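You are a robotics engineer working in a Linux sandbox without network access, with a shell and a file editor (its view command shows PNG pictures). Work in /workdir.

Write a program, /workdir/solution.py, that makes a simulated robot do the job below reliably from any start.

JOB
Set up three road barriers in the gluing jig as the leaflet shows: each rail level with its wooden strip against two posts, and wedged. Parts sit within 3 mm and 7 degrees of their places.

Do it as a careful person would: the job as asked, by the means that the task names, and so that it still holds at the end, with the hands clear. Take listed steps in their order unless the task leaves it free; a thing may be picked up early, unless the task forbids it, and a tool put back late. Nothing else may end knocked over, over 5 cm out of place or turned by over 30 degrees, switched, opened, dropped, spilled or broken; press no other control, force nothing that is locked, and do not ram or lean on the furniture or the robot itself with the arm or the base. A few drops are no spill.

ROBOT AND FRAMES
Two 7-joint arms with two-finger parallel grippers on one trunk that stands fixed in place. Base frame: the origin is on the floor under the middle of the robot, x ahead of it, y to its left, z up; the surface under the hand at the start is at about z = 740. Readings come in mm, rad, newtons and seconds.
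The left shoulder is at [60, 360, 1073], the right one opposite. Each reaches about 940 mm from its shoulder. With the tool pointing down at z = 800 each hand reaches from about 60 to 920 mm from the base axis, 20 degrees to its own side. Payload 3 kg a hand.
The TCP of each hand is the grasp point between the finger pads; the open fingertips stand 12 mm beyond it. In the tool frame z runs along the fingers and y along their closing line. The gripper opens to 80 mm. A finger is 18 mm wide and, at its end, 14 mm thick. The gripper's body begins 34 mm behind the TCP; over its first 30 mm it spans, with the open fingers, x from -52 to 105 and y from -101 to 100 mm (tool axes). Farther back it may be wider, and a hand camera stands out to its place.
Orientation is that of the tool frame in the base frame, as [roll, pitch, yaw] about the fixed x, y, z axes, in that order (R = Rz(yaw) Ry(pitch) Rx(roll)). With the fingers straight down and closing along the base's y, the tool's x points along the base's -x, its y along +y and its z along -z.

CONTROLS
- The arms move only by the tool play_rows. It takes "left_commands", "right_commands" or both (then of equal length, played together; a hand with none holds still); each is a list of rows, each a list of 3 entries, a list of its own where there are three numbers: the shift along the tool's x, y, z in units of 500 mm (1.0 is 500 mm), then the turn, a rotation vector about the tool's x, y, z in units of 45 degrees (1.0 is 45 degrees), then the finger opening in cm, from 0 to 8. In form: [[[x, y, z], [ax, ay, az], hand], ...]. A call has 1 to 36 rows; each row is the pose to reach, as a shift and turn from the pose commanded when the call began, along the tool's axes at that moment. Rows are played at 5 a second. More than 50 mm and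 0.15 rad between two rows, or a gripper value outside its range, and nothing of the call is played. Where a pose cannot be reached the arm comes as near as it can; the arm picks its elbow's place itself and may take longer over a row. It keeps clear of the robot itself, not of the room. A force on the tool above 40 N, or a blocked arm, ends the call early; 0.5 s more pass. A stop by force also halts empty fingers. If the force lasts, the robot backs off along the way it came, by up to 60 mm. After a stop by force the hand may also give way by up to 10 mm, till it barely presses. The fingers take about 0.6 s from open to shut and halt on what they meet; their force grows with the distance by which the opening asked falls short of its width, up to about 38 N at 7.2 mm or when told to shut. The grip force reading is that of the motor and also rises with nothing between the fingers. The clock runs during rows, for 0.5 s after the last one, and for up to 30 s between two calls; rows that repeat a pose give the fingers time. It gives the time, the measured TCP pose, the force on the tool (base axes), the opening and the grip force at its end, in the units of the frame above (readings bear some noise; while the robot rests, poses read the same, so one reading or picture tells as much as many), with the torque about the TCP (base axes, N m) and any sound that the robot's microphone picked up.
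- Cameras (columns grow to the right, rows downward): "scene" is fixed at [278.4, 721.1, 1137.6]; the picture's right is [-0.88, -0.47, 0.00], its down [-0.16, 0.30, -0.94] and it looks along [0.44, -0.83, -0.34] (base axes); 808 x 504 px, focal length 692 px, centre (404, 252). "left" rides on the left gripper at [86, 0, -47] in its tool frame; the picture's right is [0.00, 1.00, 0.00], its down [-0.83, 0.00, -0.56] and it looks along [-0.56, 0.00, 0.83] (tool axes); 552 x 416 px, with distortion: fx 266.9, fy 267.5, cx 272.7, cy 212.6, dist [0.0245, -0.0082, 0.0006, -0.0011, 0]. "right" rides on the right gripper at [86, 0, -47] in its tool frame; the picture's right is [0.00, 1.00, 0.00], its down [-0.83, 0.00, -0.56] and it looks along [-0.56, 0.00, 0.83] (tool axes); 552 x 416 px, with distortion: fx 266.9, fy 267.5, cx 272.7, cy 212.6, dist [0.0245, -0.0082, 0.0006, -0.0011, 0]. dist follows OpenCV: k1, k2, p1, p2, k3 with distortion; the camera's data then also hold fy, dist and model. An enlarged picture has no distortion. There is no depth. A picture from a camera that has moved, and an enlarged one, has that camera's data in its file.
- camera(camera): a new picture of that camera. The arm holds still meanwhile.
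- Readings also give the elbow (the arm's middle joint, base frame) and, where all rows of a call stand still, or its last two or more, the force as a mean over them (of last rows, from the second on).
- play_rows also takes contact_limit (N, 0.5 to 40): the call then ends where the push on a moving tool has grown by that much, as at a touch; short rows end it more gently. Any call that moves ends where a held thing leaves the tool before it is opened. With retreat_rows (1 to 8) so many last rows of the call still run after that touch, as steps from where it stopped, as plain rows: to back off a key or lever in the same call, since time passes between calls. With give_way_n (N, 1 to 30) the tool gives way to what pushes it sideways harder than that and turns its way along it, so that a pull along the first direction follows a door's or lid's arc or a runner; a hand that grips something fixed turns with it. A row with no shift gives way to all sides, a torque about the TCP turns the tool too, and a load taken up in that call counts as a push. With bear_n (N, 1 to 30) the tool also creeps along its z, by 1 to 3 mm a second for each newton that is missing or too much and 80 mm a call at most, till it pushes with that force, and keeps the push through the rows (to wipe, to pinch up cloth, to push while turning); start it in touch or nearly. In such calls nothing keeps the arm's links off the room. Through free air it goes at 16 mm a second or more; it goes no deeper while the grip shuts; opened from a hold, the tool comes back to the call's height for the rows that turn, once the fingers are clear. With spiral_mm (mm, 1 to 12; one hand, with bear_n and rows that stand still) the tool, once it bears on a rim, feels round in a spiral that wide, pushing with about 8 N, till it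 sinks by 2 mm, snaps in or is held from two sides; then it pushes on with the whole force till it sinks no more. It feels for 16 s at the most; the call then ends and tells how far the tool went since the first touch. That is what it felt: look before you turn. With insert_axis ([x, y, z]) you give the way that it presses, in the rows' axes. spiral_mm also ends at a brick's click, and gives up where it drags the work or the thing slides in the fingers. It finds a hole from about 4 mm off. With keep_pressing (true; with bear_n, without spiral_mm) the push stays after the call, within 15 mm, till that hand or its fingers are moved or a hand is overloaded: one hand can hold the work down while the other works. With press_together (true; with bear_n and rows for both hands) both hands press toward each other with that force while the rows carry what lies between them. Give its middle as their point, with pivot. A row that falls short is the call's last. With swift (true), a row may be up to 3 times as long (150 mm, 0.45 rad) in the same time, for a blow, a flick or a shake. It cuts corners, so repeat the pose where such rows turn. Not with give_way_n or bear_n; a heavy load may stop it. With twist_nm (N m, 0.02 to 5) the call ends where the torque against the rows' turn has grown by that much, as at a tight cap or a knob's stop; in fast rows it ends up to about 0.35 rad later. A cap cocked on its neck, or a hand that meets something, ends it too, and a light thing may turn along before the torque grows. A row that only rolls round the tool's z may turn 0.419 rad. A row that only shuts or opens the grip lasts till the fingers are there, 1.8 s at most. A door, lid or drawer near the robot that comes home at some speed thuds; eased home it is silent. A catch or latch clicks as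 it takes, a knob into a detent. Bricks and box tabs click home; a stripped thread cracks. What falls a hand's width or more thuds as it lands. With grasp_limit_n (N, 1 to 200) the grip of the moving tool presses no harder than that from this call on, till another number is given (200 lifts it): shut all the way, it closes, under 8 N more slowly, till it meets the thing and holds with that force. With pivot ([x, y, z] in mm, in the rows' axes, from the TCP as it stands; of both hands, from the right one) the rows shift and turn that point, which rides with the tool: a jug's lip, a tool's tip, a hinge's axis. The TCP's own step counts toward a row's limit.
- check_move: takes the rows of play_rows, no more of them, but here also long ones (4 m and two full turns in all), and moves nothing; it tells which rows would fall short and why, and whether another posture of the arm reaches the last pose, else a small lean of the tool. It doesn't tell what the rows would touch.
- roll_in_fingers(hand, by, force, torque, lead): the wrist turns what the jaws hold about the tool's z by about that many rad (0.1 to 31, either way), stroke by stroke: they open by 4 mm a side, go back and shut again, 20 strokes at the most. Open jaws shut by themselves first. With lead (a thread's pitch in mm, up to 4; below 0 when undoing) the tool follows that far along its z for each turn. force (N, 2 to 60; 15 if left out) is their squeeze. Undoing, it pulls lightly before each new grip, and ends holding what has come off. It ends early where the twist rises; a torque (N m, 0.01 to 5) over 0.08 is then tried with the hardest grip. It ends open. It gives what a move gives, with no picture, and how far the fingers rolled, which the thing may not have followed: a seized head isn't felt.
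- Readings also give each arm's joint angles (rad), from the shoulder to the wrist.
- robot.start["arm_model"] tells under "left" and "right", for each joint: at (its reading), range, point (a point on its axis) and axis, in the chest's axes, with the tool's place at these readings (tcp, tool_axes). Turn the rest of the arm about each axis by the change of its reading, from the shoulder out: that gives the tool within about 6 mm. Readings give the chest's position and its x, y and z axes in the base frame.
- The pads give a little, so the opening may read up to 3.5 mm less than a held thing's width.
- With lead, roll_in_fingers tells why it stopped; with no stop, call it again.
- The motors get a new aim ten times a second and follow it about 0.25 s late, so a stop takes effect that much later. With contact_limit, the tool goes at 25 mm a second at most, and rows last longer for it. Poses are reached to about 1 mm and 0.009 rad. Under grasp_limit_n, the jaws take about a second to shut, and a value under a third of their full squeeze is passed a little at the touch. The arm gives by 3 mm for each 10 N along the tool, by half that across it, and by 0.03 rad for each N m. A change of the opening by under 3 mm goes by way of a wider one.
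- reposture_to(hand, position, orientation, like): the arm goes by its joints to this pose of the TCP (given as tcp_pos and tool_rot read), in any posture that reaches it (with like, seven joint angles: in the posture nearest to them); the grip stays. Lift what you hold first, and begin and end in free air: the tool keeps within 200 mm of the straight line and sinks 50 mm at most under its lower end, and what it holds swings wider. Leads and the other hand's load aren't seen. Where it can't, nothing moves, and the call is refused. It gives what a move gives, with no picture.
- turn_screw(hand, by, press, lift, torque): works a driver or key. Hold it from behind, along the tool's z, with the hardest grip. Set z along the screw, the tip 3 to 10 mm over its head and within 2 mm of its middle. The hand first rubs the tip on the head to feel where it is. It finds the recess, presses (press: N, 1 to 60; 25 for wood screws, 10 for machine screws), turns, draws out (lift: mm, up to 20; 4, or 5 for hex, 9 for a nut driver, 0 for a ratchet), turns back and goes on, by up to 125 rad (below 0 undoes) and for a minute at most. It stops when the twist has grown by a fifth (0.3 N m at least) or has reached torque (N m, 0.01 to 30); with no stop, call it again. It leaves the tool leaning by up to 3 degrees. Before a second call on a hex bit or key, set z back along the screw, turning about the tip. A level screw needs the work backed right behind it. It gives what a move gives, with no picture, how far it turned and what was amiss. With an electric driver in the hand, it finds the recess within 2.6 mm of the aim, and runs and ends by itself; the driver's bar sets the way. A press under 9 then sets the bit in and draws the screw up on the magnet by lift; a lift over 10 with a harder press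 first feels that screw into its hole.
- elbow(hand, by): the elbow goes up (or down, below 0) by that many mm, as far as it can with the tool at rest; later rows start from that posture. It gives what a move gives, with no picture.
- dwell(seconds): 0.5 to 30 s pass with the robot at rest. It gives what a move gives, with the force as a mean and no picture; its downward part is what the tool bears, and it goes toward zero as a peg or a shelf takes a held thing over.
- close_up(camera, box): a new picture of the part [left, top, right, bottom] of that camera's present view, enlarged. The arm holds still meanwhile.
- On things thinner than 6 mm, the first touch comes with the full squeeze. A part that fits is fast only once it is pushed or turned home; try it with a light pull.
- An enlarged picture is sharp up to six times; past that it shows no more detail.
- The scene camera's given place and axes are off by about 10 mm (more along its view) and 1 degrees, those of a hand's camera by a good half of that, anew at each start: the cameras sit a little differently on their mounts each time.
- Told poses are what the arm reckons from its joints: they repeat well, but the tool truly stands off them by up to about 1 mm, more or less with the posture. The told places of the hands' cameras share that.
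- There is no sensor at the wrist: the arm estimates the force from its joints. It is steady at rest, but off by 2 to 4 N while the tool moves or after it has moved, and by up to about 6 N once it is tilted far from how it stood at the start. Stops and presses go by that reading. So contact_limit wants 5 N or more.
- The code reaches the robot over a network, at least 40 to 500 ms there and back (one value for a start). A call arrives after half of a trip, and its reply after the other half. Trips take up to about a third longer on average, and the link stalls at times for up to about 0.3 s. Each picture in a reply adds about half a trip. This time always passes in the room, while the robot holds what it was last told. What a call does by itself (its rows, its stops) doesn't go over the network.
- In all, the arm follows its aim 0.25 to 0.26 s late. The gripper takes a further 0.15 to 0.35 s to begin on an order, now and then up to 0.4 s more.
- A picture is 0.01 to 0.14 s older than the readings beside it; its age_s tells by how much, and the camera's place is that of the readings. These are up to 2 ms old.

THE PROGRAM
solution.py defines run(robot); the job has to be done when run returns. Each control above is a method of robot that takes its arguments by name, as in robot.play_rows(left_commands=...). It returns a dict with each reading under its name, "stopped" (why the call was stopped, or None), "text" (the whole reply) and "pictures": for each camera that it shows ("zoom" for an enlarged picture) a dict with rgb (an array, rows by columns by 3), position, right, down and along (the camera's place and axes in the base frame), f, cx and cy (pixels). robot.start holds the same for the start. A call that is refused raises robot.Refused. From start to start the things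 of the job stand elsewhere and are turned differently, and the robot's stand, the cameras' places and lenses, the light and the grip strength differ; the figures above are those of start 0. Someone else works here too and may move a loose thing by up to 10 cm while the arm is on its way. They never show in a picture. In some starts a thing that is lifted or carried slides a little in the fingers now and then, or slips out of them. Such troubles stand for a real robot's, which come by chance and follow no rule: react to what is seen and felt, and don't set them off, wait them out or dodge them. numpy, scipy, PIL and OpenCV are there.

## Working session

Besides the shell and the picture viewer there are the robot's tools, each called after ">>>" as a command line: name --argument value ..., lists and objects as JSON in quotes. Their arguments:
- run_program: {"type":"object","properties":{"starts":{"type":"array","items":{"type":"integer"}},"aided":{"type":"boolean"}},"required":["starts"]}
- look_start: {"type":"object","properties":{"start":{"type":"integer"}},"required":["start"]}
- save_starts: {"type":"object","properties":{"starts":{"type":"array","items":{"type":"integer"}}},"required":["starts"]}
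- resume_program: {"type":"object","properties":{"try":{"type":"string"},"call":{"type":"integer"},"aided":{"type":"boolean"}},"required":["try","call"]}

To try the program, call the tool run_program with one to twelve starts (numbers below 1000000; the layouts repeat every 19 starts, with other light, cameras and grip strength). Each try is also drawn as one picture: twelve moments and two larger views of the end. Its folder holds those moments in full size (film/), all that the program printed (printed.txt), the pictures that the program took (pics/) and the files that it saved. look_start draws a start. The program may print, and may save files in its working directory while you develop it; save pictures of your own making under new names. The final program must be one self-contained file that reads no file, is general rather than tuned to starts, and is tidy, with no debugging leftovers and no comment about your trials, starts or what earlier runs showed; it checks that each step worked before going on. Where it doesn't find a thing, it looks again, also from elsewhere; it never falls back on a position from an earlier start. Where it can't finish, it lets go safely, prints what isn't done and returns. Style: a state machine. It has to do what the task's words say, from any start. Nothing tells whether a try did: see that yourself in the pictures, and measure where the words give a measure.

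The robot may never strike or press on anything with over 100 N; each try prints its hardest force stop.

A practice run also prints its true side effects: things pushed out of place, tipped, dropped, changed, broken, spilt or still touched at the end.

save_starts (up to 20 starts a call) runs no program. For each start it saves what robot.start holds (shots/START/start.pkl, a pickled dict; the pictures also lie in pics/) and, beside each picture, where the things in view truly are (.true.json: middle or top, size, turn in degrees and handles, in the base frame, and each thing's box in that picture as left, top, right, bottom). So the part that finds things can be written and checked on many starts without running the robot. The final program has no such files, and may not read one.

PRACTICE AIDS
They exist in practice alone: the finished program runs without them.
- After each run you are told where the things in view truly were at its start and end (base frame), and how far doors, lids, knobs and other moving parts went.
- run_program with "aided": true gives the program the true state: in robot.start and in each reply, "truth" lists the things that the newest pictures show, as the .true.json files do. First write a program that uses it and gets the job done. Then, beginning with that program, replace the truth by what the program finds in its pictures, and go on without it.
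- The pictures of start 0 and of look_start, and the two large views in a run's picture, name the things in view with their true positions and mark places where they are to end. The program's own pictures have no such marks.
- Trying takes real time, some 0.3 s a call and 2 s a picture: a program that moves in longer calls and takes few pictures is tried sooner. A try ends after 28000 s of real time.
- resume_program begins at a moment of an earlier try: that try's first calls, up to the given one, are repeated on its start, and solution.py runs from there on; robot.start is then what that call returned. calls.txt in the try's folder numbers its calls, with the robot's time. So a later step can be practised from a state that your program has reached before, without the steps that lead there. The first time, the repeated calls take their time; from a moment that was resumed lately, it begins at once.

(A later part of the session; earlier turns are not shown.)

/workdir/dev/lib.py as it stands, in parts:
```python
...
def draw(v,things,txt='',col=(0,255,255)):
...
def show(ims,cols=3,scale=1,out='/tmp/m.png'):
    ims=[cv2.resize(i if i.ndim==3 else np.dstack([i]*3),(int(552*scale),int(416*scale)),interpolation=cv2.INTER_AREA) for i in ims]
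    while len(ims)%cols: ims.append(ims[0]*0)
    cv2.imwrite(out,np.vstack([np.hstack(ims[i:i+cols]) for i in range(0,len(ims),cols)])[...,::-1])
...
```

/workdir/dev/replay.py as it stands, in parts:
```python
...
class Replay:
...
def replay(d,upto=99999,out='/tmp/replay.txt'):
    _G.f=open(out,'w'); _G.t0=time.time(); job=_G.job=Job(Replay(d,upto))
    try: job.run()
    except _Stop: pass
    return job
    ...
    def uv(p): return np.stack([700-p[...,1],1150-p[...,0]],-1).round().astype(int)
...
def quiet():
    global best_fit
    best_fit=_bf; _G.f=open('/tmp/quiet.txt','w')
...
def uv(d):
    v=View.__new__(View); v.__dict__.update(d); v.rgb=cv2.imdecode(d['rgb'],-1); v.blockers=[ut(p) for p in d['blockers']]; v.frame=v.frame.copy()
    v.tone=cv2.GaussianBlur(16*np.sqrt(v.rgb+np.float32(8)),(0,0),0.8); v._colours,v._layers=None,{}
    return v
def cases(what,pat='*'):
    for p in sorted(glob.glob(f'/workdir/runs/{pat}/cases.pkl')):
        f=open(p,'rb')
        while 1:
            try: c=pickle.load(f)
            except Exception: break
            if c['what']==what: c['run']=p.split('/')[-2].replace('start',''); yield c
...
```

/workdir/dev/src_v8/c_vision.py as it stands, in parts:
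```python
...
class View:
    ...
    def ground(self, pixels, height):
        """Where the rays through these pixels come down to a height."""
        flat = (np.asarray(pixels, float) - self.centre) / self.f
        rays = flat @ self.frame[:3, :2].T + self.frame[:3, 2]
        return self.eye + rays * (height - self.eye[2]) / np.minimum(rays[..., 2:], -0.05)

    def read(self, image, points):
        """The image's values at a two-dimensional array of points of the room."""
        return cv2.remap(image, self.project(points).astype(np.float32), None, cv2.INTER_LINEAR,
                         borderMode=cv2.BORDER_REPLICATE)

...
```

>>> run_program --starts '[13,14,15,16,18,36]' --aided true

```text
start 13: the program ran to its end; ended at 1100 s after 620 calls; force stops 1, the hardest at 40 N; side effects: none; picture: runs/022_start13/film.png
truly, at the start (base frame, mm): gluing jig middle [640.0, 30.0, 763.0], turned -90.0 degrees; large barrier post middle [528.0, 385.0, 765.0], turned -100.0 degrees; large barrier post middle [517.0, 287.0, 763.0], turned 117.0 degrees; large barrier rail middle [521.0, -241.0, 743.0], turned -87.0 degrees; red wedge middle [501.0, 224.0, 745.0], turned -117.0 degrees; large barrier post middle [665.0, 401.0, 767.0], turned -45.0 degrees; large barrier post middle [640.0, 303.0, 767.0], turned -88.0 degrees; large barrier rail middle [603.0, -259.0, 764.0], turned -90.0 degrees; red wedge middle [617.0, 181.0, 766.0], turned 1.0 degrees; large barrier post middle [897.0, 329.0, 759.0], turned 23.0 degrees; large barrier post middle [710.0, 303.0, 767.0], turned -94.0 degrees; large barrier rail middle [648.0, -259.0, 764.0], turned -90.0 degrees; red wedge middle [693.0, 179.0, 766.0], turned -156.0 degrees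; rail board middle [643.0, -259.0, 754.0], turned -90.0 degrees; finished sample barrier middle [721.0, -260.0, 767.0], turned -90.0 degrees; post board middle [640.0, 305.0, 755.0], turned -90.0 degrees
truly, at the end (base frame, mm): gluing jig middle [640.0, 30.0, 763.0], turned -90.0 degrees; large barrier post middle [652.0, 100.0, 776.0], turned 90.0 degrees; large barrier post middle [716.0, 100.0, 776.0], turned 90.0 degrees; large barrier rail middle [521.0, -241.0, 743.0], turned -87.0 degrees; red wedge middle [501.0, 224.0, 745.0], turned -117.0 degrees; large barrier post middle [588.0, -39.0, 776.0], turned -90.0 degrees; large barrier post middle [716.0, -40.0, 776.0], turned -90.0 degrees; large barrier rail middle [701.0, 30.0, 784.0], turned -90.0 degrees; red wedge middle [617.0, 181.0, 766.0], turned 1.0 degrees; large barrier post middle [588.0, 101.0, 776.0], turned 90.0 degrees; large barrier post middle [652.0, -40.0, 776.0], turned -90.0 degrees; large barrier rail middle [637.0, 30.0, 784.0], turned -90.0 degrees; red wedge middle [693.0, 179.0, 766.0], turned -156.0 degrees; rail board middle [643.0, -259.0, 754.0], turned -90.0 degrees; green rag middle [627.0, 576.0, 761.0], its own corners [[631.0, 637.0, 742.0], [545.0, 601.0, 742.0], [701.0, 597.0, 764.0], [729.0, 589.0, 741.0]], 24% lying open; finished sample barrier middle [721.0, -260.0, 767.0], turned -90.0 degrees
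Not done: 1 of 3 rails are not in place.
Not done: 3 of 3 wedges are not in place.
real s 1247 troubles 34 wall -592

start 14: the program ran to its end; ended at 1281 s after 594 calls; force stops 0; side effects: none; picture: runs/022_start14/film.png
truly, at the start (base frame, mm): gluing jig middle [640.0, -120.0, 763.0], turned -90.0 degrees; large barrier post middle [519.0, 220.0, 763.0], turned 82.0 degrees; large barrier post middle [440.0, 121.0, 759.0], turned -155.0 degrees; large barrier rail middle [487.0, -422.0, 749.0], turned 138.0 degrees; red wedge middle [558.0, 51.0, 774.0], turned -130.0 degrees; large barrier post middle [612.0, 198.0, 767.0], turned 170.0 degrees; large barrier post middle [630.0, 131.0, 767.0], turned 3.0 degrees; large barrier rail middle [597.0, -432.0, 764.0], turned -93.0 degrees; red wedge middle [638.0, 80.0, 774.0], turned -90.0 degrees; large barrier post middle [630.0, 333.0, 759.0], turned -142.0 degrees; large barrier post middle [707.0, 164.0, 767.0], turned -6.0 degrees; large barrier rail middle [642.0, -435.0, 764.0], turned -93.0 degrees; red wedge middle [733.0, 61.0, 774.0], turned -26.0 degrees; post board middle [640.0, 155.0, 755.0], turned -90.0 degrees; green rag middle [627.0, 426.0, 761.0], its own corners [[631.0, 487.0, 742.0], [545.0, 451.0, 742.0], [701.0, 447.0, 764.0], [729.0, 439.0, 741.0]], 24% lying open; finished sample barrier middle [715.0, -439.0, 767.0], turned -93.0 degrees
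truly, at the end (base frame, mm): gluing jig middle [640.0, -120.0, 763.0], turned -90.0 degrees; large barrier post middle [652.0, -189.0, 776.0], turned 90.0 degrees; large barrier post middle [716.0, -190.0, 776.0], turned -90.0 degrees; large barrier rail middle [637.0, -120.0, 784.0], turned -90.0 degrees; red wedge middle [627.0, -120.0, 783.0], turned -90.0 degrees; large barrier post middle [716.0, -50.0, 776.0], turned 90.0 degrees; large barrier post middle [588.0, -50.0, 776.0], turned -90.0 degrees; large barrier rail middle [701.0, -119.0, 784.0], turned -90.0 degrees; red wedge middle [691.0, -120.0, 783.0], turned -90.0 degrees; large barrier post middle [588.0, -190.0, 776.0], turned 90.0 degrees; large barrier post middle [652.0, -50.0, 776.0], turned -90.0 degrees; large barrier rail middle [573.0, -120.0, 784.0], turned -90.0 degrees; red wedge middle [562.0, -120.0, 783.0], turned -90.0 degrees; rail board middle [636.0, -435.0, 754.0], turned -94.0 degrees; green rag middle [627.0, 426.0, 761.0], its own corners [[631.0, 487.0, 742.0], [545.0, 451.0, 742.0], [701.0, 447.0, 764.0], [729.0, 439.0, 741.0]], 24% lying open; finished sample barrier middle [714.0, -440.0, 767.0], turned -94.0 degrees
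All three barriers are set up and wedged.
real s 1291 troubles 8 wall -744

start 15: the program ran to its end; ended at 1312 s after 602 calls; force stops 0; side effects: none; picture: runs/022_start15/film.png
truly, at the start (base frame, mm): gluing jig middle [690.0, -20.0, 763.0], turned -90.0 degrees; large barrier post middle [633.0, 357.0, 767.0], turned -119.0 degrees; large barrier post middle [575.0, 228.0, 765.0], turned -35.0 degrees; large barrier rail middle [562.0, -307.0, 745.0], turned -81.0 degrees; red wedge middle [602.0, 151.0, 774.0], turned -168.0 degrees; large barrier post middle [805.0, 400.0, 759.0], turned -97.0 degrees; large barrier post middle [676.0, 266.0, 767.0], turned -6.0 degrees; large barrier rail middle [650.0, -305.0, 764.0], turned -90.0 degrees; red wedge middle [731.0, 131.0, 766.0], turned -9.0 degrees; large barrier post middle [760.0, 327.0, 767.0], turned -87.0 degrees; large barrier post middle [838.0, 239.0, 759.0], turned 51.0 degrees; large barrier rail middle [695.0, -305.0, 764.0], turned -90.0 degrees; red wedge middle [789.0, 119.0, 756.0], turned 180.0 degrees; post board middle [690.0, 255.0, 755.0], turned -90.0 degrees; rail board middle [690.0, -305.0, 754.0], turned -90.0 degrees; finished sample barrier middle [768.0, -305.0, 767.0], turned -90.0 degrees
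truly, at the end (base frame, mm): gluing jig middle [690.0, -20.0, 763.0], turned -90.0 degrees; large barrier post middle [702.0, -90.0, 776.0], turned 90.0 degrees; large barrier post middle [766.0, -90.0, 776.0], turned -90.0 degrees; large barrier rail middle [568.0, -306.0, 743.0], turned -87.0 degrees; red wedge middle [602.0, 151.0, 774.0], turned -168.0 degrees; large barrier post middle [638.0, -90.0, 776.0], turned 90.0 degrees; large barrier post middle [766.0, 50.0, 776.0], turned -90.0 degrees; large barrier rail middle [751.0, -20.0, 784.0], turned -90.0 degrees; red wedge middle [731.0, 131.0, 766.0], turned -9.0 degrees; large barrier post middle [702.0, 50.0, 776.0], turned -90.0 degrees; large barrier post middle [638.0, 50.0, 776.0], turned 90.0 degrees; large barrier rail middle [687.0, -20.0, 784.0], turned -90.0 degrees; red wedge middle [500.0, 21.0, 747.0], turned -120.0 degrees; rail board middle [690.0, -305.0, 754.0], turned -90.0 degrees; green rag middle [677.0, 526.0, 761.0], its own corners [[681.0, 587.0, 742.0], [595.0, 551.0, 742.0], [751.0, 547.0, 764.0], [779.0, 539.0, 741.0]], 24% lying open
Not done: 1 of 3 rails are not in place.
Not done: 3 of 3 wedges are not in place.
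real s 1336 troubles 34 wall -644

start 16: the program ran to its end; ended at 1885 s after 782 calls; force stops 0; side effects: none; picture: runs/022_start16/film.png
truly, at the start (base frame, mm): gluing jig middle [690.0, -20.0, 763.0], turned -90.0 degrees; large barrier post middle [520.0, 213.0, 759.0], turned -5.0 degrees; large barrier post middle [596.0, 243.0, 767.0], turned 48.0 degrees; large barrier rail middle [528.0, -322.0, 748.0], turned -28.0 degrees; red wedge middle [593.0, 147.0, 774.0], turned 73.0 degrees; large barrier post middle [651.0, 384.0, 763.0], turned 59.0 degrees; large barrier post middle [678.0, 257.0, 767.0], turned 105.0 degrees; large barrier rail middle [654.0, -290.0, 764.0], turned -92.0 degrees; red wedge middle [732.0, 147.0, 774.0], turned 144.0 degrees; large barrier post middle [752.0, 411.0, 759.0], turned -114.0 degrees; large barrier post middle [819.0, 262.0, 763.0], turned -135.0 degrees; large barrier rail middle [699.0, -292.0, 764.0], turned -92.0 degrees; red wedge middle [813.0, 195.0, 766.0], turned -12.0 degrees; rail board middle [694.0, -292.0, 754.0], turned -92.0 degrees; finished sample barrier middle [772.0, -295.0, 767.0], turned -92.0 degrees; post board middle [690.0, 255.0, 755.0], turned -90.0 degrees
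truly, at the end (base frame, mm): gluing jig middle [690.0, -20.0, 763.0], turned -90.0 degrees; large barrier post middle [766.0, -90.0, 776.0], turned 90.0 degrees; large barrier post middle [766.0, 50.0, 776.0], turned -90.0 degrees; large barrier rail middle [488.0, -309.0, 743.0], turned -31.0 degrees; red wedge middle [593.0, 147.0, 774.0], turned 73.0 degrees; large barrier post middle [638.0, 50.0, 776.0], turned -90.0 degrees; large barrier post middle [702.0, 50.0, 776.0], turned 90.0 degrees; large barrier rail middle [751.0, -20.0, 784.0], turned -90.0 degrees; red wedge middle [732.0, 147.0, 774.0], turned 144.0 degrees; large barrier post middle [702.0, -90.0, 776.0], turned 90.0 degrees; large barrier post middle [638.0, -90.0, 776.0], turned 90.0 degrees; large barrier rail middle [687.0, -19.0, 784.0], turned -90.0 degrees; red wedge middle [813.0, 195.0, 766.0], turned -12.0 degrees; rail board middle [695.0, -292.0, 754.0], turned -92.0 degrees; green rag middle [677.0, 526.0, 761.0], its own corners [[681.0, 587.0, 742.0], [595.0, 551.0, 742.0], [751.0, 547.0, 764.0], [779.0, 539.0, 741.0]], 24% lying open
Not done: 1 of 3 rails are not in place.
Not done: 3 of 3 wedges are not in place.
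real s 1632 troubles 30 wall -645

start 18: the program ran to its end; ended at 1290 s after 658 calls; force stops 0; side effects: none; picture: runs/022_start18/film.png
truly, at the start (base frame, mm): gluing jig middle [690.0, -120.0, 763.0], turned -90.0 degrees; large barrier post middle [536.0, 290.0, 759.0], turned -160.0 degrees; large barrier post middle [588.0, 135.0, 767.0], turned 153.0 degrees; large barrier rail middle [537.0, -397.0, 748.0], turned -48.0 degrees; red wedge middle [593.0, 54.0, 774.0], turned 129.0 degrees; large barrier post middle [731.0, 340.0, 759.0], turned -117.0 degrees; large barrier post middle [690.0, 153.0, 767.0], turned -88.0 degrees; large barrier rail middle [647.0, -414.0, 764.0], turned -84.0 degrees; red wedge middle [694.0, 20.0, 756.0], turned 178.0 degrees; large barrier post middle [832.0, 192.0, 759.0], turned -36.0 degrees; large barrier post middle [789.0, 127.0, 767.0], turned 7.0 degrees; large barrier rail middle [690.0, -364.0, 758.0], turned 87.0 degrees; red wedge middle [753.0, 80.0, 774.0], turned -90.0 degrees; rail board middle [687.0, -409.0, 754.0], turned -84.0 degrees; finished sample barrier middle [764.0, -401.0, 767.0], turned -84.0 degrees; post board middle [690.0, 155.0, 755.0], turned -90.0 degrees
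truly, at the end (base frame, mm): gluing jig middle [690.0, -120.0, 763.0], turned -90.0 degrees; large barrier post middle [766.0, -50.0, 776.0], turned -90.0 degrees; large barrier post middle [766.0, -190.0, 776.0], turned -90.0 degrees; large barrier rail middle [623.0, -120.0, 784.0], turned 90.0 degrees; red wedge middle [612.0, -120.0, 783.0], turned -90.0 degrees; large barrier post middle [638.0, -50.0, 776.0], turned 90.0 degrees; large barrier post middle [702.0, -190.0, 776.0], turned -90.0 degrees; large barrier rail middle [751.0, -120.0, 784.0], turned -90.0 degrees; red wedge middle [740.0, -120.0, 783.0], turned -90.0 degrees; large barrier post middle [638.0, -190.0, 776.0], turned -90.0 degrees; large barrier post middle [702.0, -50.0, 776.0], turned -90.0 degrees; large barrier rail middle [687.0, -120.0, 784.0], turned -90.0 degrees; red wedge middle [676.0, -120.0, 783.0], turned -90.0 degrees; rail board middle [686.0, -410.0, 754.0], turned -84.0 degrees; green rag middle [677.0, 426.0, 761.0], its own corners [[682.0, 486.0, 742.0], [595.0, 451.0, 742.0], [752.0, 447.0, 764.0], [779.0, 438.0, 741.0]], 24% lying open; finished sample barrier middle [764.0, -401.0, 767.0], turned -84.0 degrees
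All three barriers are set up and wedged.
real s 1388 troubles 0 wall -738

start 36: the program ran to its end; ended at 1129 s after 619 calls; force stops 0; side effects: none; picture: runs/022_start36/film.png
truly, at the start (base frame, mm): gluing jig middle [790.0, -170.0, 763.0], turned -90.0 degrees; large barrier post middle [601.0, 101.0, 759.0], turned -175.0 degrees; large barrier post middle [670.0, 62.0, 763.0], turned 98.0 degrees; large barrier rail middle [667.0, -407.0, 750.0], turned 19.0 degrees; red wedge middle [598.0, 4.0, 766.0], turned 154.0 degrees; large barrier post middle [719.0, 159.0, 767.0], turned 36.0 degrees; large barrier post middle [790.0, 103.0, 767.0], turned -88.0 degrees; large barrier rail middle [727.0, -320.0, 743.0], turned -180.0 degrees; red wedge middle [788.0, 30.0, 774.0], turned -90.0 degrees; large barrier post middle [771.0, 276.0, 759.0], turned 143.0 degrees; large barrier post middle [860.0, 103.0, 767.0], turned -94.0 degrees; large barrier rail middle [795.0, -455.0, 764.0], turned -90.0 degrees; red wedge middle [853.0, 30.0, 774.0], turned -90.0 degrees; green rag middle [777.0, 376.0, 761.0], its own corners [[782.0, 436.0, 742.0], [695.0, 401.0, 742.0], [852.0, 397.0, 764.0], [879.0, 388.0, 741.0]], 24% lying open; post board middle [790.0, 105.0, 755.0], turned -90.0 degrees; rail board middle [790.0, -455.0, 754.0], turned -90.0 degrees
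truly, at the end (base frame, mm): gluing jig middle [753.0, -172.0, 763.0], turned -90.0 degrees; large barrier post middle [828.0, -242.0, 776.0], turned -90.0 degrees; large barrier post middle [765.0, -242.0, 776.0], turned 90.0 degrees; large barrier rail middle [686.0, -172.0, 784.0], turned 90.0 degrees; red wedge middle [739.0, -172.0, 783.0], turned -90.0 degrees; large barrier post middle [829.0, -103.0, 776.0], turned 90.0 degrees; large barrier post middle [766.0, -102.0, 776.0], turned -90.0 degrees; large barrier rail middle [750.0, -172.0, 784.0], turned 90.0 degrees; red wedge middle [803.0, -173.0, 783.0], turned -90.0 degrees; large barrier post middle [700.0, -242.0, 776.0], turned 90.0 degrees; large barrier post middle [701.0, -102.0, 776.0], turned -90.0 degrees; large barrier rail middle [814.0, -172.0, 784.0], turned -90.0 degrees; red wedge middle [675.0, -172.0, 783.0], turned -90.0 degrees
All three barriers are set up and wedged.
real s 1148 troubles 0 wall -786
```

```bash
cd /workdir; for s in 13 14; do echo == $s; grep -E "TROUBLE|STOP|FETCH.* rail|SAID" runs/022_start$s/log.txt | cut -c1-200; done
```

```text
== 13
239  410 STOP stopped in row 15 (left hand): the held thing left the tool; the commanded pose is now the measured one
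239  411 TROUBLE the left arm was stopped: stopped in row 15 (left hand): the held thing left the tool; the commanded pose is now the measured one
315  531 STOP stopped in row 3 (left hand): the force on the tool passed its limit at 40 N (the readings are from after the 
315  531 TROUBLE the left arm was stopped: stopped in row 3 (left hand): the force on the tool passed its limit at 40 N (the readings are from after the stop); the commanded pose is now the measured o
394  648 FETCH right rail [ 603.4 -260.1  764.9] tilt 0.0 yaw -0.4 | true d 1.5 tilt 0 yaw 0.0 cost 4 grip [  0. -34.   5.] w7 open 21 lean 0 place 6 goal [701.  30. 785.]
438  727 FETCH right rail [ 648.6 -260.5  764.9] tilt 0.0 yaw -0.3 | true d 1.8 tilt 0 yaw 0.0 cost 4 grip [  0. -34.   5.] w7 open 21 lean 0 place 7 goal [637.  30. 785.]
483  816 TROUBLE no rail can be brought to its place
534  959 TROUBLE no rail can be brought to its place
576 1099 TROUBLE no rail can be brought to its place
619 1240 TROUBLE no rail can be brought to its place
== 14
326  627 FETCH right rail [ 596.2 -432.2  765.7] tilt 0.6 yaw -3.7 | true d 1.9 tilt 0 yaw -3.0 cost 5 grip [  0. -34.   5.] w7 open 21 lean 1 place 6 goal [ 701. -120.  785.]
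363  715 FETCH right rail [ 486.3 -422.4  743.7] tilt 90.0 yaw -132.6 | true d 5.4 tilt 88 yaw 228.0 cost 50 grip [  9. -38.   0.] w21 open 35 lean 0 place 7 goal [ 637. -120.  785.] HANDOVER
413  840 FETCH right rail [ 646.2 -433.2  750.5] tilt 28.2 yaw -183.2 | true d 14.5 tilt 0 yaw -4.0 cost 61 grip [  0. -45.  10.] w7 open 11 lean 28 place None goal [440.  20. 751.]
430  905 TROUBLE no rail can be brought to its place
477 1055 FETCH right rail [ 640.5 -434.9  764.9] tilt 1.1 yaw -4.0 | true d 1.1 tilt 0 yaw -4.0 cost 4 grip [  0. -34.   5.] w7 open 21 lean 1 place 8 goal [ 573. -120.  785.]
```

```bash
cd /workdir; for s in 15 16; do echo == $s; grep -E "TROUBLE|STOP|FETCH.* rail|SAID" runs/022_start$s/log.txt | cut -c1-200; done
```

```text
== 15
274  500 STOP stopped in row 10 (left hand): the held thing left the tool; the commanded pose is now the measured one
274  500 TROUBLE the left arm was stopped: stopped in row 10 (left hand): the held thing left the tool; the commanded pose is now the measured one
374  661 FETCH right rail [ 650.2 -305.2  765.3] tilt 0.0 yaw -0.0 | true d 1.3 tilt 0 yaw 0.0 cost 4 grip [  0. -34.   5.] w7 open 21 lean 0 place 6 goal [751. -20. 785.]
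413  745 FETCH right rail [ 694.9 -305.3  767.1] tilt 0.2 yaw -0.1 | true d 3.3 tilt 2 yaw 0.0 cost 4 grip [  0. -34.   5.] w7 open 21 lean 0 place 7 goal [687. -20. 785.]
453  843 FETCH right rail [ 561.6 -307.6  745.1] tilt 71.2 yaw 8.3 | true d 0.8 tilt 69 yaw 8.0 cost 57 grip [-12.  38.   2.] w21 open 25 lean 7 place 8 goal [623. -20. 785.] HANDOVER
459  856 STOP stopped in row 3 (right hand): the held thing left the tool; the commanded pose is now the measured one
460  857 TROUBLE the fingers did not close on the rail
484  936 TROUBLE no rail can be brought to its place
524 1066 TROUBLE no rail can be brought to its place
561 1199 TROUBLE no rail can be brought to its place
600 1327 TROUBLE no rail can be brought to its place
== 16
274  476 STOP stopped in row 11 (left hand): the held thing left the tool; the commanded pose is now the measured one
274  476 TROUBLE the left arm was stopped: stopped in row 11 (left hand): the held thing left the tool; the commanded pose is now the measured one
303  522 STOP stopped in row 3 (left hand): the held thing left the tool; the commanded pose is now the measured one
387  672 FETCH right rail [ 654.7 -289.9  764.6] tilt 0.0 yaw -2.3 | true d 1.0 tilt 0 yaw -2.0 cost 4 grip [  0. -34.   5.] w7 open 21 lean 0 place 6 goal [751. -19. 784.]
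425  754 FETCH right rail [ 700.3 -291.8  764.6] tilt 0.0 yaw -2.5 | true d 0.8 tilt 0 yaw -2.0 cost 4 grip [  0. -34.   5.] w7 open 21 lean 0 place 7 goal [687. -19. 784.]
461  857 FETCH right rail [ 527.9 -322.1  748.6] tilt 90.4 yaw -117.9 | true d 0.6 tilt 91 yaw 62.0 cost 41 grip [  9. -38.   0.] w21 open 35 lean 3 place 8 goal [623. -19. 784.] HANDOVER
470  873 STOP stopped in row 6 (right hand): the held thing left the tool; the commanded pose is now the measured one
470  873 TROUBLE the right arm was stopped: stopped in row 6 (right hand): the held thing left the tool; the commanded pose is now the measured one
486  914 FETCH left rail [ 296.2 -266.7  743.4] tilt 90.0 yaw -179.9 | true d 196.5 tilt 90 yaw 59.0 cost 51 grip [  9. -55.   0.] w21 open 35 lean 0 place 8 goal [623. -19. 784.] HANDOVER
488  917 TROUBLE no clear way for the arm
499  952 TROUBLE no clear way for the arm
510  983 TROUBLE no clear way for the arm
521 1011 TROUBLE no clear way for the arm
532 1036 TROUBLE no clear way for the arm
543 1060 TROUBLE no clear way for the arm
554 1093 TROUBLE no clear way for the arm
565 1134 TROUBLE no clear way for the arm
576 1164 TROUBLE no clear way for the arm
587 1191 TROUBLE no clear way for the arm
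598 1226 TROUBLE no clear way for the arm
609 1254 TROUBLE no clear way for the arm
620 1281 TROUBLE no clear way for the arm
631 1306 TROUBLE no clear way for the arm
642 1331 TROUBLE no clear way for the arm
653 1355 TROUBLE no clear way for the arm
666 1380 TROUBLE no clear way for the arm
677 1405 TROUBLE no clear way for the arm
688 1429 TROUBLE no clear way for the arm
699 1449 TROUBLE no clear way for the arm
710 1470 TROUBLE no clear way for the arm
720 1491 TROUBLE no clear way for the arm
730 1514 TROUBLE no clear way for the arm
740 1537 TROUBLE no clear way for the arm
750 1562 TROUBLE no clear way for the arm
762 1588 TROUBLE no clear way for the arm
772 1612 TROUBLE no clear way for the arm
782 1631 TROUBLE no clear way for the arm
```

```bash
cd /workdir; cat src/b_models.py; cat src/e_rig.py
```

```text
# ---------------------------------------------------------------- the things of the job

JIG_TOP, BOARD_TOP = 17.4, 8.0
ROWS = (-52.0, 12.0, 76.0)
WEDGE_HOLDERS, RAIL_HOLDERS = (-59.7, 5.3, 70.3), (-85.0, -40.0, 5.0)
POST_Y, RAIL_X, RAIL_Z, WEDGE_X = 70.0, -15.0, 26.75, -18.3


def moved(pieces, x=0.0, y=0.0, z=0.0):
    return [(corners + (x, y, z), material) for corners, material in pieces]


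def mirrored(profile):
    return [(a, side * b) for a, b in profile for side in (-1, 1)]


def post_pieces():
    """Origin under the middle of the foot, x along the web, z up."""
    foot = np.vstack([block((-19.6, 19.6), (-19.6, 19.6), (0, 2.9)), block((-17.1, 17.1), (-17.1, 17.1), (6.7,))])
    flange = prism(mirrored([(11.25, 5.7), (9.4, 5.7), (8.5, 1.6)]), 2, (6.7, 37.2))
    web = block((-8.5, 8.5), (-1.6, 1.6), (6.7, 37.2))
    return [(foot, "dark"), (flange, "grey"), (flange * (-1, 1, 1), "grey"), (web, "grey")]


def rail_pieces():
    """Origin in the middle, x toward the wooden strip, y along the rail."""
    half = prism([(-1.15, 0), (-1.15, 10.5), (-2.1, 10.5), (-3.3, 5.0), (-2.2, 0)], 1, (-105, 105))
    back = block((-1.15, -0.95), (-105, 105), (-10.5, 10.5))
    strip = prism(mirrored([(-0.95, 5.5), (2.0, 5.5), (3.3, 4.2)]), 1, (-105, 105))
    return [(half, "blue"), (half * (1, 1, -1), "blue"), (back, "dark"), (strip, "brown")]


def wedge_pieces():
    """Origin under the straight face, which looks along x; the thin end is down."""
    levels = [block((bevel - 8.85 - z / 10, -bevel), (bevel - 12, 12 - bevel), (z,))
              for z, bevel in ((0, 1.2), (1.2, 0), (51.1, 0), (52, 0.9))]
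    return [(np.vstack(levels), "red")]


def socket_pieces():
    side = prism([(12.4, 0), (16.9, 0), (16.9, 14.4), (14.4, 14.4), (12.4, 12.4)], 0, (-19.4, 4.6))
    back = prism([(-19.4, 0), (-9.8, 0), (-11.4, 18.9), (-13.7, 21.8), (-19.4, 21.8)], 1, (-12.4, 12.4))
    lip = prism([(4.6, 0), (0, 0), (0, 10.35), (1.5, 11.85), (4.6, 11.85)], 1, (-12.4, 12.4))
    return [(corners, "wood") for corners in (side, side * (1, -1, 1), back, lip)]


def fork_pieces(seat):
    top = seat + 13.5
    prong = prism([(3.5, seat), (7.6, seat), (7.6, top), (5.5, top), (3.5, top - 2)], 1, (94.2, 109.4))
    end = prism([(105.4, seat), (109.4, seat), (109.4, top), (107.4, top), (105.4, top - 2)], 0, (-3.5, 3.5))
    fork = (block((-7.6, 7.6), (94.2, 109.4), (0, seat)), prong, prong * (-1, 1, 1), end)
    return [(corners * (1, side, 1), "wood") for corners in fork for side in (-1, 1)]


def pocket_pieces():
    profile = [(19.95, 0), (23.6, 0), (23.6, 4.9), (21.45, 4.9), (19.95, 3.4)]
    wall = np.array([(r, side * r, z) for r, z in profile for side in (-1, 1)])
    return [(wall @ about(EZ, turn).T, "wood") for turn in (0, 90, 180, 270)]


def jaw_pieces():
    """The fingertips of the fully open gripper as its own camera sees them, in the tool frame."""
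    pad = [(side * x, z) for x, z in ((8.8, -6.0), (8.8, 8.0), (7.2, 10.2), (3.5, 12.0)) for side in (-1, 1)]
    back = [(0.977 * x, z - 0.2) for x, z in pad]
    return [(prism(profile, 1, (side * inner, side * outer)), material) for side in (-1, 1)
            for profile, inner, outer, material in ((pad, 39.9, 49.4, "dark"), (back, 48.2, 54.4, "grey"))]


def plate(half_x, half_y, bottom, top):
    return [(block((-half_x, half_x), (-half_y, half_y), (bottom, top)), "wood")]


def pair(pieces):
    return moved(pieces, y=-POST_Y) + moved(pieces, y=POST_Y)


def in_rows(pieces, xs, y, z):
    return [piece for x in xs for piece in moved(pieces, x, y, z)]


JIG_PLATE = plate(109.7, 119.75, 4.0, JIG_TOP)
JIG_ROW = pair(pocket_pieces()) + moved(fork_pieces(16.3), RAIL_X) + moved(socket_pieces(), WEDGE_X)
SHAPES = {
    "post": Shape(post_pieces(), 1.6, 2.5),
    "rail": Shape(rail_pieces(), 0.9, 2.5, 30),
    "wedge": Shape(wedge_pieces(), 1.0, 2.5),
    "sample": Shape(pair(post_pieces()) + moved(rail_pieces(), -14.55, 0, RAIL_Z), 3.0),
    "jig": Shape(JIG_PLATE + in_rows(JIG_ROW, ROWS, 0, JIG_TOP), 9.0, 3.5),
    "post board": Shape(plate(104.7, 109.7, 0, BOARD_TOP)
                        + in_rows(socket_pieces(), WEDGE_HOLDERS, -75, BOARD_TOP), 5.0, 3.5),
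    "rail board": Shape(plate(104.8, 119.8, 0, BOARD_TOP)
                        + in_rows(fork_pieces(6.0), RAIL_HOLDERS, 0, BOARD_TOP), 5.0, 3.5),
    "leaflet": Shape([(prism([(0, 7), (149, 265), (151.6, 263.5), (2.6, 5.5)], 1, (-210, 210)), "paper")], 3.0, 8.0),
    "jaws": Shape(jaw_pieces(), 1.0, 20.0),
}
HALF_TURNS = {"post": pose(about(EZ, 180)), "rail": pose(about(EX, 180))}
WEDGE_FLIP = turned(np.eye(4), about(EY, -5.7) @ about(EZ, 180), np.array([-5.72, 0, 26]))
PLACES = ([("post", shift(x, y, JIG_TOP)) for x in ROWS[::-1] for y in (-POST_Y, POST_Y)]
          + [("rail", shift(x + RAIL_X, 0, JIG_TOP + RAIL_Z)) for x in ROWS[::-1]]
          + [("wedge", shift(x + WEDGE_X, 0, JIG_TOP)) for x in ROWS[::-1]])
# How a part may come to rest short of its seat, in the frame of its place.
PERCHES = {
    "post": [shift(z=4)] + [turned(np.eye(4), about(axis, 7), 19.6 * cross(axis, EZ)) for axis in (EX, EY, -EX, -EY)],
    "rail": [shift(z=5), shift(z=12)] + [turned(np.eye(4), about(EX, 3.4 * way), -105 * way * EY) for way in (-1, 1)],
    "wedge": [shift(z=z) for z in (4, 9, 14)],
}
HOLDERS = ([("post board", "wedge", shift(x, -75, BOARD_TOP)) for x in WEDGE_HOLDERS]
           + [("rail board", "rail", shift(x, 0, BOARD_TOP + 16.5)) for x in RAIL_HOLDERS])

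# The gripper in the tool frame; a finger's y counts outward from the face of its pad.
FINGER = Shape([(prism([(side * x, z) for x, z in ((9.3, -5.5), (9.3, 10.0), (7.0, 12.3)) for side in (-1, 1)],
                       1, (0, 14.4)), "dark"),
                (np.vstack([block((-9.3, 9.3), (0, 14.4), (3,)), block((-10.5, 10.5), (0, 26.5), (-22, -36))]),
                 "grey")], 50.0, 4.0)
GRIPPER = Shape([(corners, "grey") for corners in (
    np.vstack([block((-20, 20), (-101, 101), (-34,)), block((-32, 32), (-103, 103), (-85, -112))]),
    block((-53, 0), (-17, 17), (-80, -44)),
    prism([(92, -46), (107, -68), (28, -102), (28, -82), (68, -60)], 1, (-14, 14)),
    prism([48 * about(EZ, turn)[0, :2] for turn in range(0, 360, 45)], 2, (-112, -330)),
    prism([96 * about(EZ, turn)[0, :2] for turn in range(0, 360, 45)], 2, (-112, -152)))], 50.0, 9.0)
# The room that is left around a resting hand.
BERTH = Shape([(prism([140 * about(EZ, turn)[0, :2] for turn in range(0, 360, 30)], 2, (30, -380)), "grey")],
              50.0, 14.0)


class Thing:
    """A shape at a pose."""

    def __init__(self, kind, frame, shape=None):
        self.kind, self.frame, self.shape = kind, frame, shape or SHAPES[kind]
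        self.views, self.doubtful = [], False

    @property
    def middle(self):
        return carry(self.frame, self.shape.middle)

    @property
    def box(self):
        return carry(self.frame, self.shape.box)

    @property
    def skin(self):
        return carry(self.frame, self.shape.skin)

    @property
    def bottom(self):
        return carry(self.frame, self.shape.corners)[:, 2].min()

    @property
    def settled(self):
        """Whether it has been made out beyond doubt, from two directions."""
        rays = unit(np.array([view.eye for view in self.views]).reshape(-1, 3) - self.middle)
        return not self.doubtful and (rays @ rays.T < 0.95).any()

    def at(self, frame):
        return Thing(self.kind, frame, self.shape)

    def gaps(self, points):
        return self.shape.gaps(carry(inverse(self.frame), points)).min(1)

    def hides(self, points, eye, grow):
        rays = unit(points - eye)
        near = np.linalg.norm(cross(rays, self.middle - eye), axis=1) < self.shape.radius + grow
        if near.any():
            back = inverse(self.frame)
            near[near] = self.shape.hides(carry(back, points[near]), carry(back, eye), grow)
        return near


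def alike(kind, frame):
    """All poses in which a part looks the same."""
    return [frame, frame @ HALF_TURNS[kind]] if kind in HALF_TURNS else [frame]


def miss(kind, frame, goal):
    """How far a part's middle is from a goal and how far it is turned, in mm and degrees."""
    middle = shift(*SHAPES[kind].middle)
    return min((apart(twin @ middle, goal @ middle) for twin in alike(kind, frame)), key=lambda m: m[1])


def sits_at(part, goal):
    """Whether a part is down in its seat; there the forks leave a rail no play along its length."""
    off = (carry(inverse(goal), part.middle) - part.shape.middle) * (1, 0.4 if part.kind == "rail" else 1, 1)
    ends_off = np.linalg.norm(cross(part.frame[:3, 1], goal[:3, 1])) * part.shape.high[1]
    return np.linalg.norm(off) < 2.4 and miss(part.kind, part.frame, goal)[1] < 5.5 and ends_off < 2.6


class Rig:
    """The robot's controls and cameras, in terms of poses."""

    CAMERA = pose(np.array([[0, -0.8269, -0.56235], [1, 0, 0], [0, -0.56235, 0.8269]]), (85.65, 0, -47.75))

    def __init__(self, robot, bench):
        self.robot, self.bench, self.readings = robot, bench, dict(robot.start)
        chest = np.array(robot.start["chest position"])
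        self.chains = {hand: Chain(robot.start["arm_model"][hand], chest, SIDE[hand]) for hand in HANDS}
        self.aims = {hand: self.reading(hand) for hand in HANDS}
        self.sureness = {hand: 1 for hand in HANDS}
        self.openings = {hand: OPEN for hand in HANDS}
        self.mounts = {hand: np.eye(4) for hand in HANDS}
        self.casts, self.lenses = {}, {}

    def reading(self, hand):
        return pose(Rotation.from_euler("xyz", self.readings[hand + "_tool_rot"]).as_matrix(),
                    self.readings[hand + "_tcp_pos"])

    def width(self, hand):
        return self.readings[hand + "_grip_width"]

    def force(self, hand):
        return np.array(self.readings[hand + "_force"])

    def fingers(self, hand, tool):
        return [Thing("finger", tool @ pose(about(EZ, turn)) @ shift(y=self.width(hand) / 2), FINGER)
                for turn in (0, 180)]

    def gripper(self, hand):
        return [Thing("gripper", self.aims[hand], GRIPPER)] + self.fingers(hand, self.aims[hand])

    def _learn(self, hand, tool, weight):
        """Draws the record of the commanded pose toward a reading, unless the tool is being pushed."""
        if np.linalg.norm(self.force(hand)) < 4.5:
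            self.sureness[hand] = min(self.sureness[hand] + weight, 6)
            error, share = inverse(self.aims[hand]) @ tool, weight / self.sureness[hand]
            self.aims[hand] = self.aims[hand] @ pose(spin(share * rotvec(error[:3, :3])), share * error[:3, 3])

    def _send(self, hand, path, **options):
        steps = [inverse(self.aims[hand]) @ goal for goal in path]
        rows = [[(step[:3, 3] / 500).tolist(), (np.degrees(rotvec(step[:3, :3])) / 45).tolist(),
                 float(self.openings[hand]) / 10] for step in steps]
        try:
            self.readings.update(self.robot.play_rows(**{hand + "_commands": rows}, **options))
        except self.robot.Refused as refusal:
            raise Trouble(f"a move was refused: {refusal}")

    def _elbow_room(self, hand):
        return self.readings[hand + "_elbow"][1] - self.bench.wall - ELBOW_RADIUS

    def _safe_count(self, hand, path):
        """How many of these poses can be played before the elbow might reach the wall; a near one is raised first."""
        if self._elbow_room(hand) < 50:
            with suppress(self.robot.Refused):
                self.readings.update(self.robot.elbow(hand=hand, by=150))
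        wrists = np.array([carry(tool, -330 * EZ) for tool in [self.aims[hand]] + path[:20]])
        travel = np.linalg.norm((wrists[1:] - wrists[0]) * (1, 1, 0.3), axis=1)
        return max((np.maximum.accumulate(travel) < self._elbow_room(hand) - 10).sum(), 1)

    def play(self, hand, path, **options):
        """Plays a list of poses; tells whether the robot stopped before the end."""
        while path:
            count = self._safe_count(hand, path)
            poses, path = [self.aims[hand]] + path[:count], path[count:]
            self._send(hand, poses[1:], **options)
            tool = self.reading(hand)
            if self.readings["stopped"]:
                way = [a @ pose(spin(share * rotvec(a[:3, :3].T @ b[:3, :3])), share * (inverse(a) @ b)[:3, 3])
                       for a, b in zip(poses, poses[1:]) for share in np.linspace(0, 1, 40)]
                nearest = min(way, key=lambda frame: sum(apart(frame, tool)))
                self.aims[hand], self.sureness[hand] = nearest if max(apart(nearest, tool)) < 3 else tool, 1
                return True
            shortfall = max(apart(poses[-1], tool)) - 0.45 * np.linalg.norm(self.force(hand))
            self.aims[hand] = poses[-1]
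            if shortfall > 3:
                self.aims[hand], self.sureness[hand] = tool, 0
            self._learn(hand, tool, 1)
            if shortfall > 9:
                raise Trouble(f"the {hand} arm fell short of its aim")
        return False

    def line(self, hand, goal, step=25.0):
        return self.chains[hand].between(self.aims[hand], goal, step)

    def move(self, hand, path):
        if self.play(hand, path + path[-1:]):
            raise Trouble(f"the {hand} arm was stopped: {self.readings['stopped']}")

    def feel(self, hand, goals, limit):
        """Goes slowly by way of these poses; tells whether it touched something."""
        legs = zip([self.aims[hand]] + goals, goals)
        path = [frame for leg in legs for frame in self.chains[hand].between(*leg, 10.0, 3.0)]
        return self.play(hand, path, contact_limit=limit)

    def grip(self, hand, opening):
        self.openings[hand] = min(opening, OPEN)
        self._send(hand, [self.aims[hand]] * 4)

    def shut(self, hand):
        """Closes the fingers softly, then squeezes with their full force."""
        self.openings[hand] = 0
        for limit in (7, 200):
            self._send(hand, [self.aims[hand]] * 4, grasp_limit_n=limit)

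    def _view(self, hand, picture):
        tool = camera_pose(picture) @ inverse(self.CAMERA)
        self._learn(hand, tool, 1.5)
        view = View(picture, hand, self.mounts[hand], self.casts[hand],
                    self.fingers(hand, tool) + self.gripper(OTHER[hand]))
        view.tool = tool
        return view

    def look(self, hand):
        picture = self.robot.camera(camera=hand)["pictures"][hand]
        if hand not in self.casts:
            self.casts[hand] = colour_cast(np.asarray(picture["rgb"], np.uint8))
        view = self._view(hand, picture)
        self.lenses[hand] = view.f, view.centre, view.size
        return view

    def zoom(self, hand, points, margin=10.0):
        """An enlarged picture of these points, with a margin in mm."""
        f, centre, size = self.lenses[hand]
        seen = carry(inverse(self.aims[hand] @ self.CAMERA @ self.mounts[hand]), points)
        depth = np.maximum(seen[:, 2:], 10)
        low = np.clip((centre + f * (seen[:, :2] - margin) / depth).min(0), 0, size)
        high = np.clip((centre + f * (seen[:, :2] + margin) / depth).max(0), 0, size)
        half = size / 2 * max(((high - low) / size).max(), 1 / 6)
        middle = np.clip((low + high) / 2, half, size - half)
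        box = np.r_[middle - half, middle + half].round().tolist()
        return self._view(hand, self.robot.close_up(camera=hand, box=box)["pictures"]["zoom"])

    def twisted(self, hand):
        """Whether the arm has wandered from the posture with its elbow straight up."""
        return not -0.35 < self.readings[hand + "_joint angles"][2] < 0.7

    def untwist(self, hand):
        """Brings the arm back to that posture; the hand has to be in free air."""
        tool = self.aims[hand]
        joints, reached = self.chains[hand].solve(tool)
        if reached[0]:
            with suppress(self.robot.Refused):
                self.readings.update(self.robot.reposture_to(
                    hand=hand, position=tool[:3, 3].tolist(), like=joints[0].tolist(),
                    orientation=Rotation.from_matrix(tool[:3, :3]).as_euler("xyz").tolist()))
                self.aims[hand], self.sureness[hand] = self.reading(hand), 1


def camera_station(eye, yaw, pitch):
    """The tool pose that puts the hand camera at a place, looking pitch degrees ahead of straight down."""
    rot = about(EZ, yaw) @ about(EY, 34.2 - pitch) @ DOWN
    return pose(rot, np.asarray(eye, float) - rot @ Rig.CAMERA[:3, 3])


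def camera_aimed(target, distance, yaw, pitch):
    return camera_station(target + distance * about(EZ, yaw) @ about(EY, -pitch) @ EZ, yaw, pitch)


def solve_mounts(sightings, jig):
    """The cameras' true mounts and the jig's pose that agree best with all pictures of jaws and jig."""
    terms = []
    for view, thing in sightings:
        points, normals, weights = measure(thing, view, 0.8)
        errors = ((carry(thing.frame, points) - view.eye) * normals).sum(1)
        weights = weights / (1 + (errors / 0.25) ** 2)
        weights = np.sqrt(weights / max(weights.sum(), 30)) * (4 if thing.kind == "jaws" else 1)
        terms.append((view, thing.kind, points, normals @ view.frame[:3, :3] * weights[:, None]))

    def unpack(values):
        mounts = {hand: pose(spin(six[3:] / 300), six[:3]) for hand, six in zip(HANDS, values[:12].reshape(2, 6))}
        return mounts, jig.frame @ pose(spin(EZ * values[15] / 100), values[12:15])

    def errors(values):
        mounts, frame = unpack(values)
        return np.concatenate([0.02 * values] + [
            (carry(inverse(view.told @ mounts[view.hand]) @ (frame if kind == "jig" else view.tool), points)
             * normals).sum(1) for view, kind, points, normals in terms])

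    return unpack(least_squares(errors, np.zeros(16)).x)
```

```bash
cd /workdir; cat > /tmp/t.py <<'EOF'
exec(open('/workdir/dev/replay.py').read())
quiet()
ims=[]
for run,P,ns in (('022_start13',(521,-241,743),(0,480)),('022_start15',(562,-307,745),(0,452,461)),('022_start16',(528,-322,748),(0,460,471))):
    for n0 in ns:
        best=None
        for what in('make_out','recheck'):
            for c in cases(what,run):
                if c['n']<n0: continue
                v=uv(c['views'][0]); g=v.ground(v.size/2,745)
                if np.linalg.norm(g-P)<70 and (best is None or c['n']<best[0]): best=(c['n'],v,c)
        if best: ims.append(draw(best[1],[],run+' %d'%best[0]))
show(ims,3,1)
EOF
rm -f /tmp/m.png; OMP_NUM_THREADS=1 python3 /tmp/t.py
```

```text
(no output)
```

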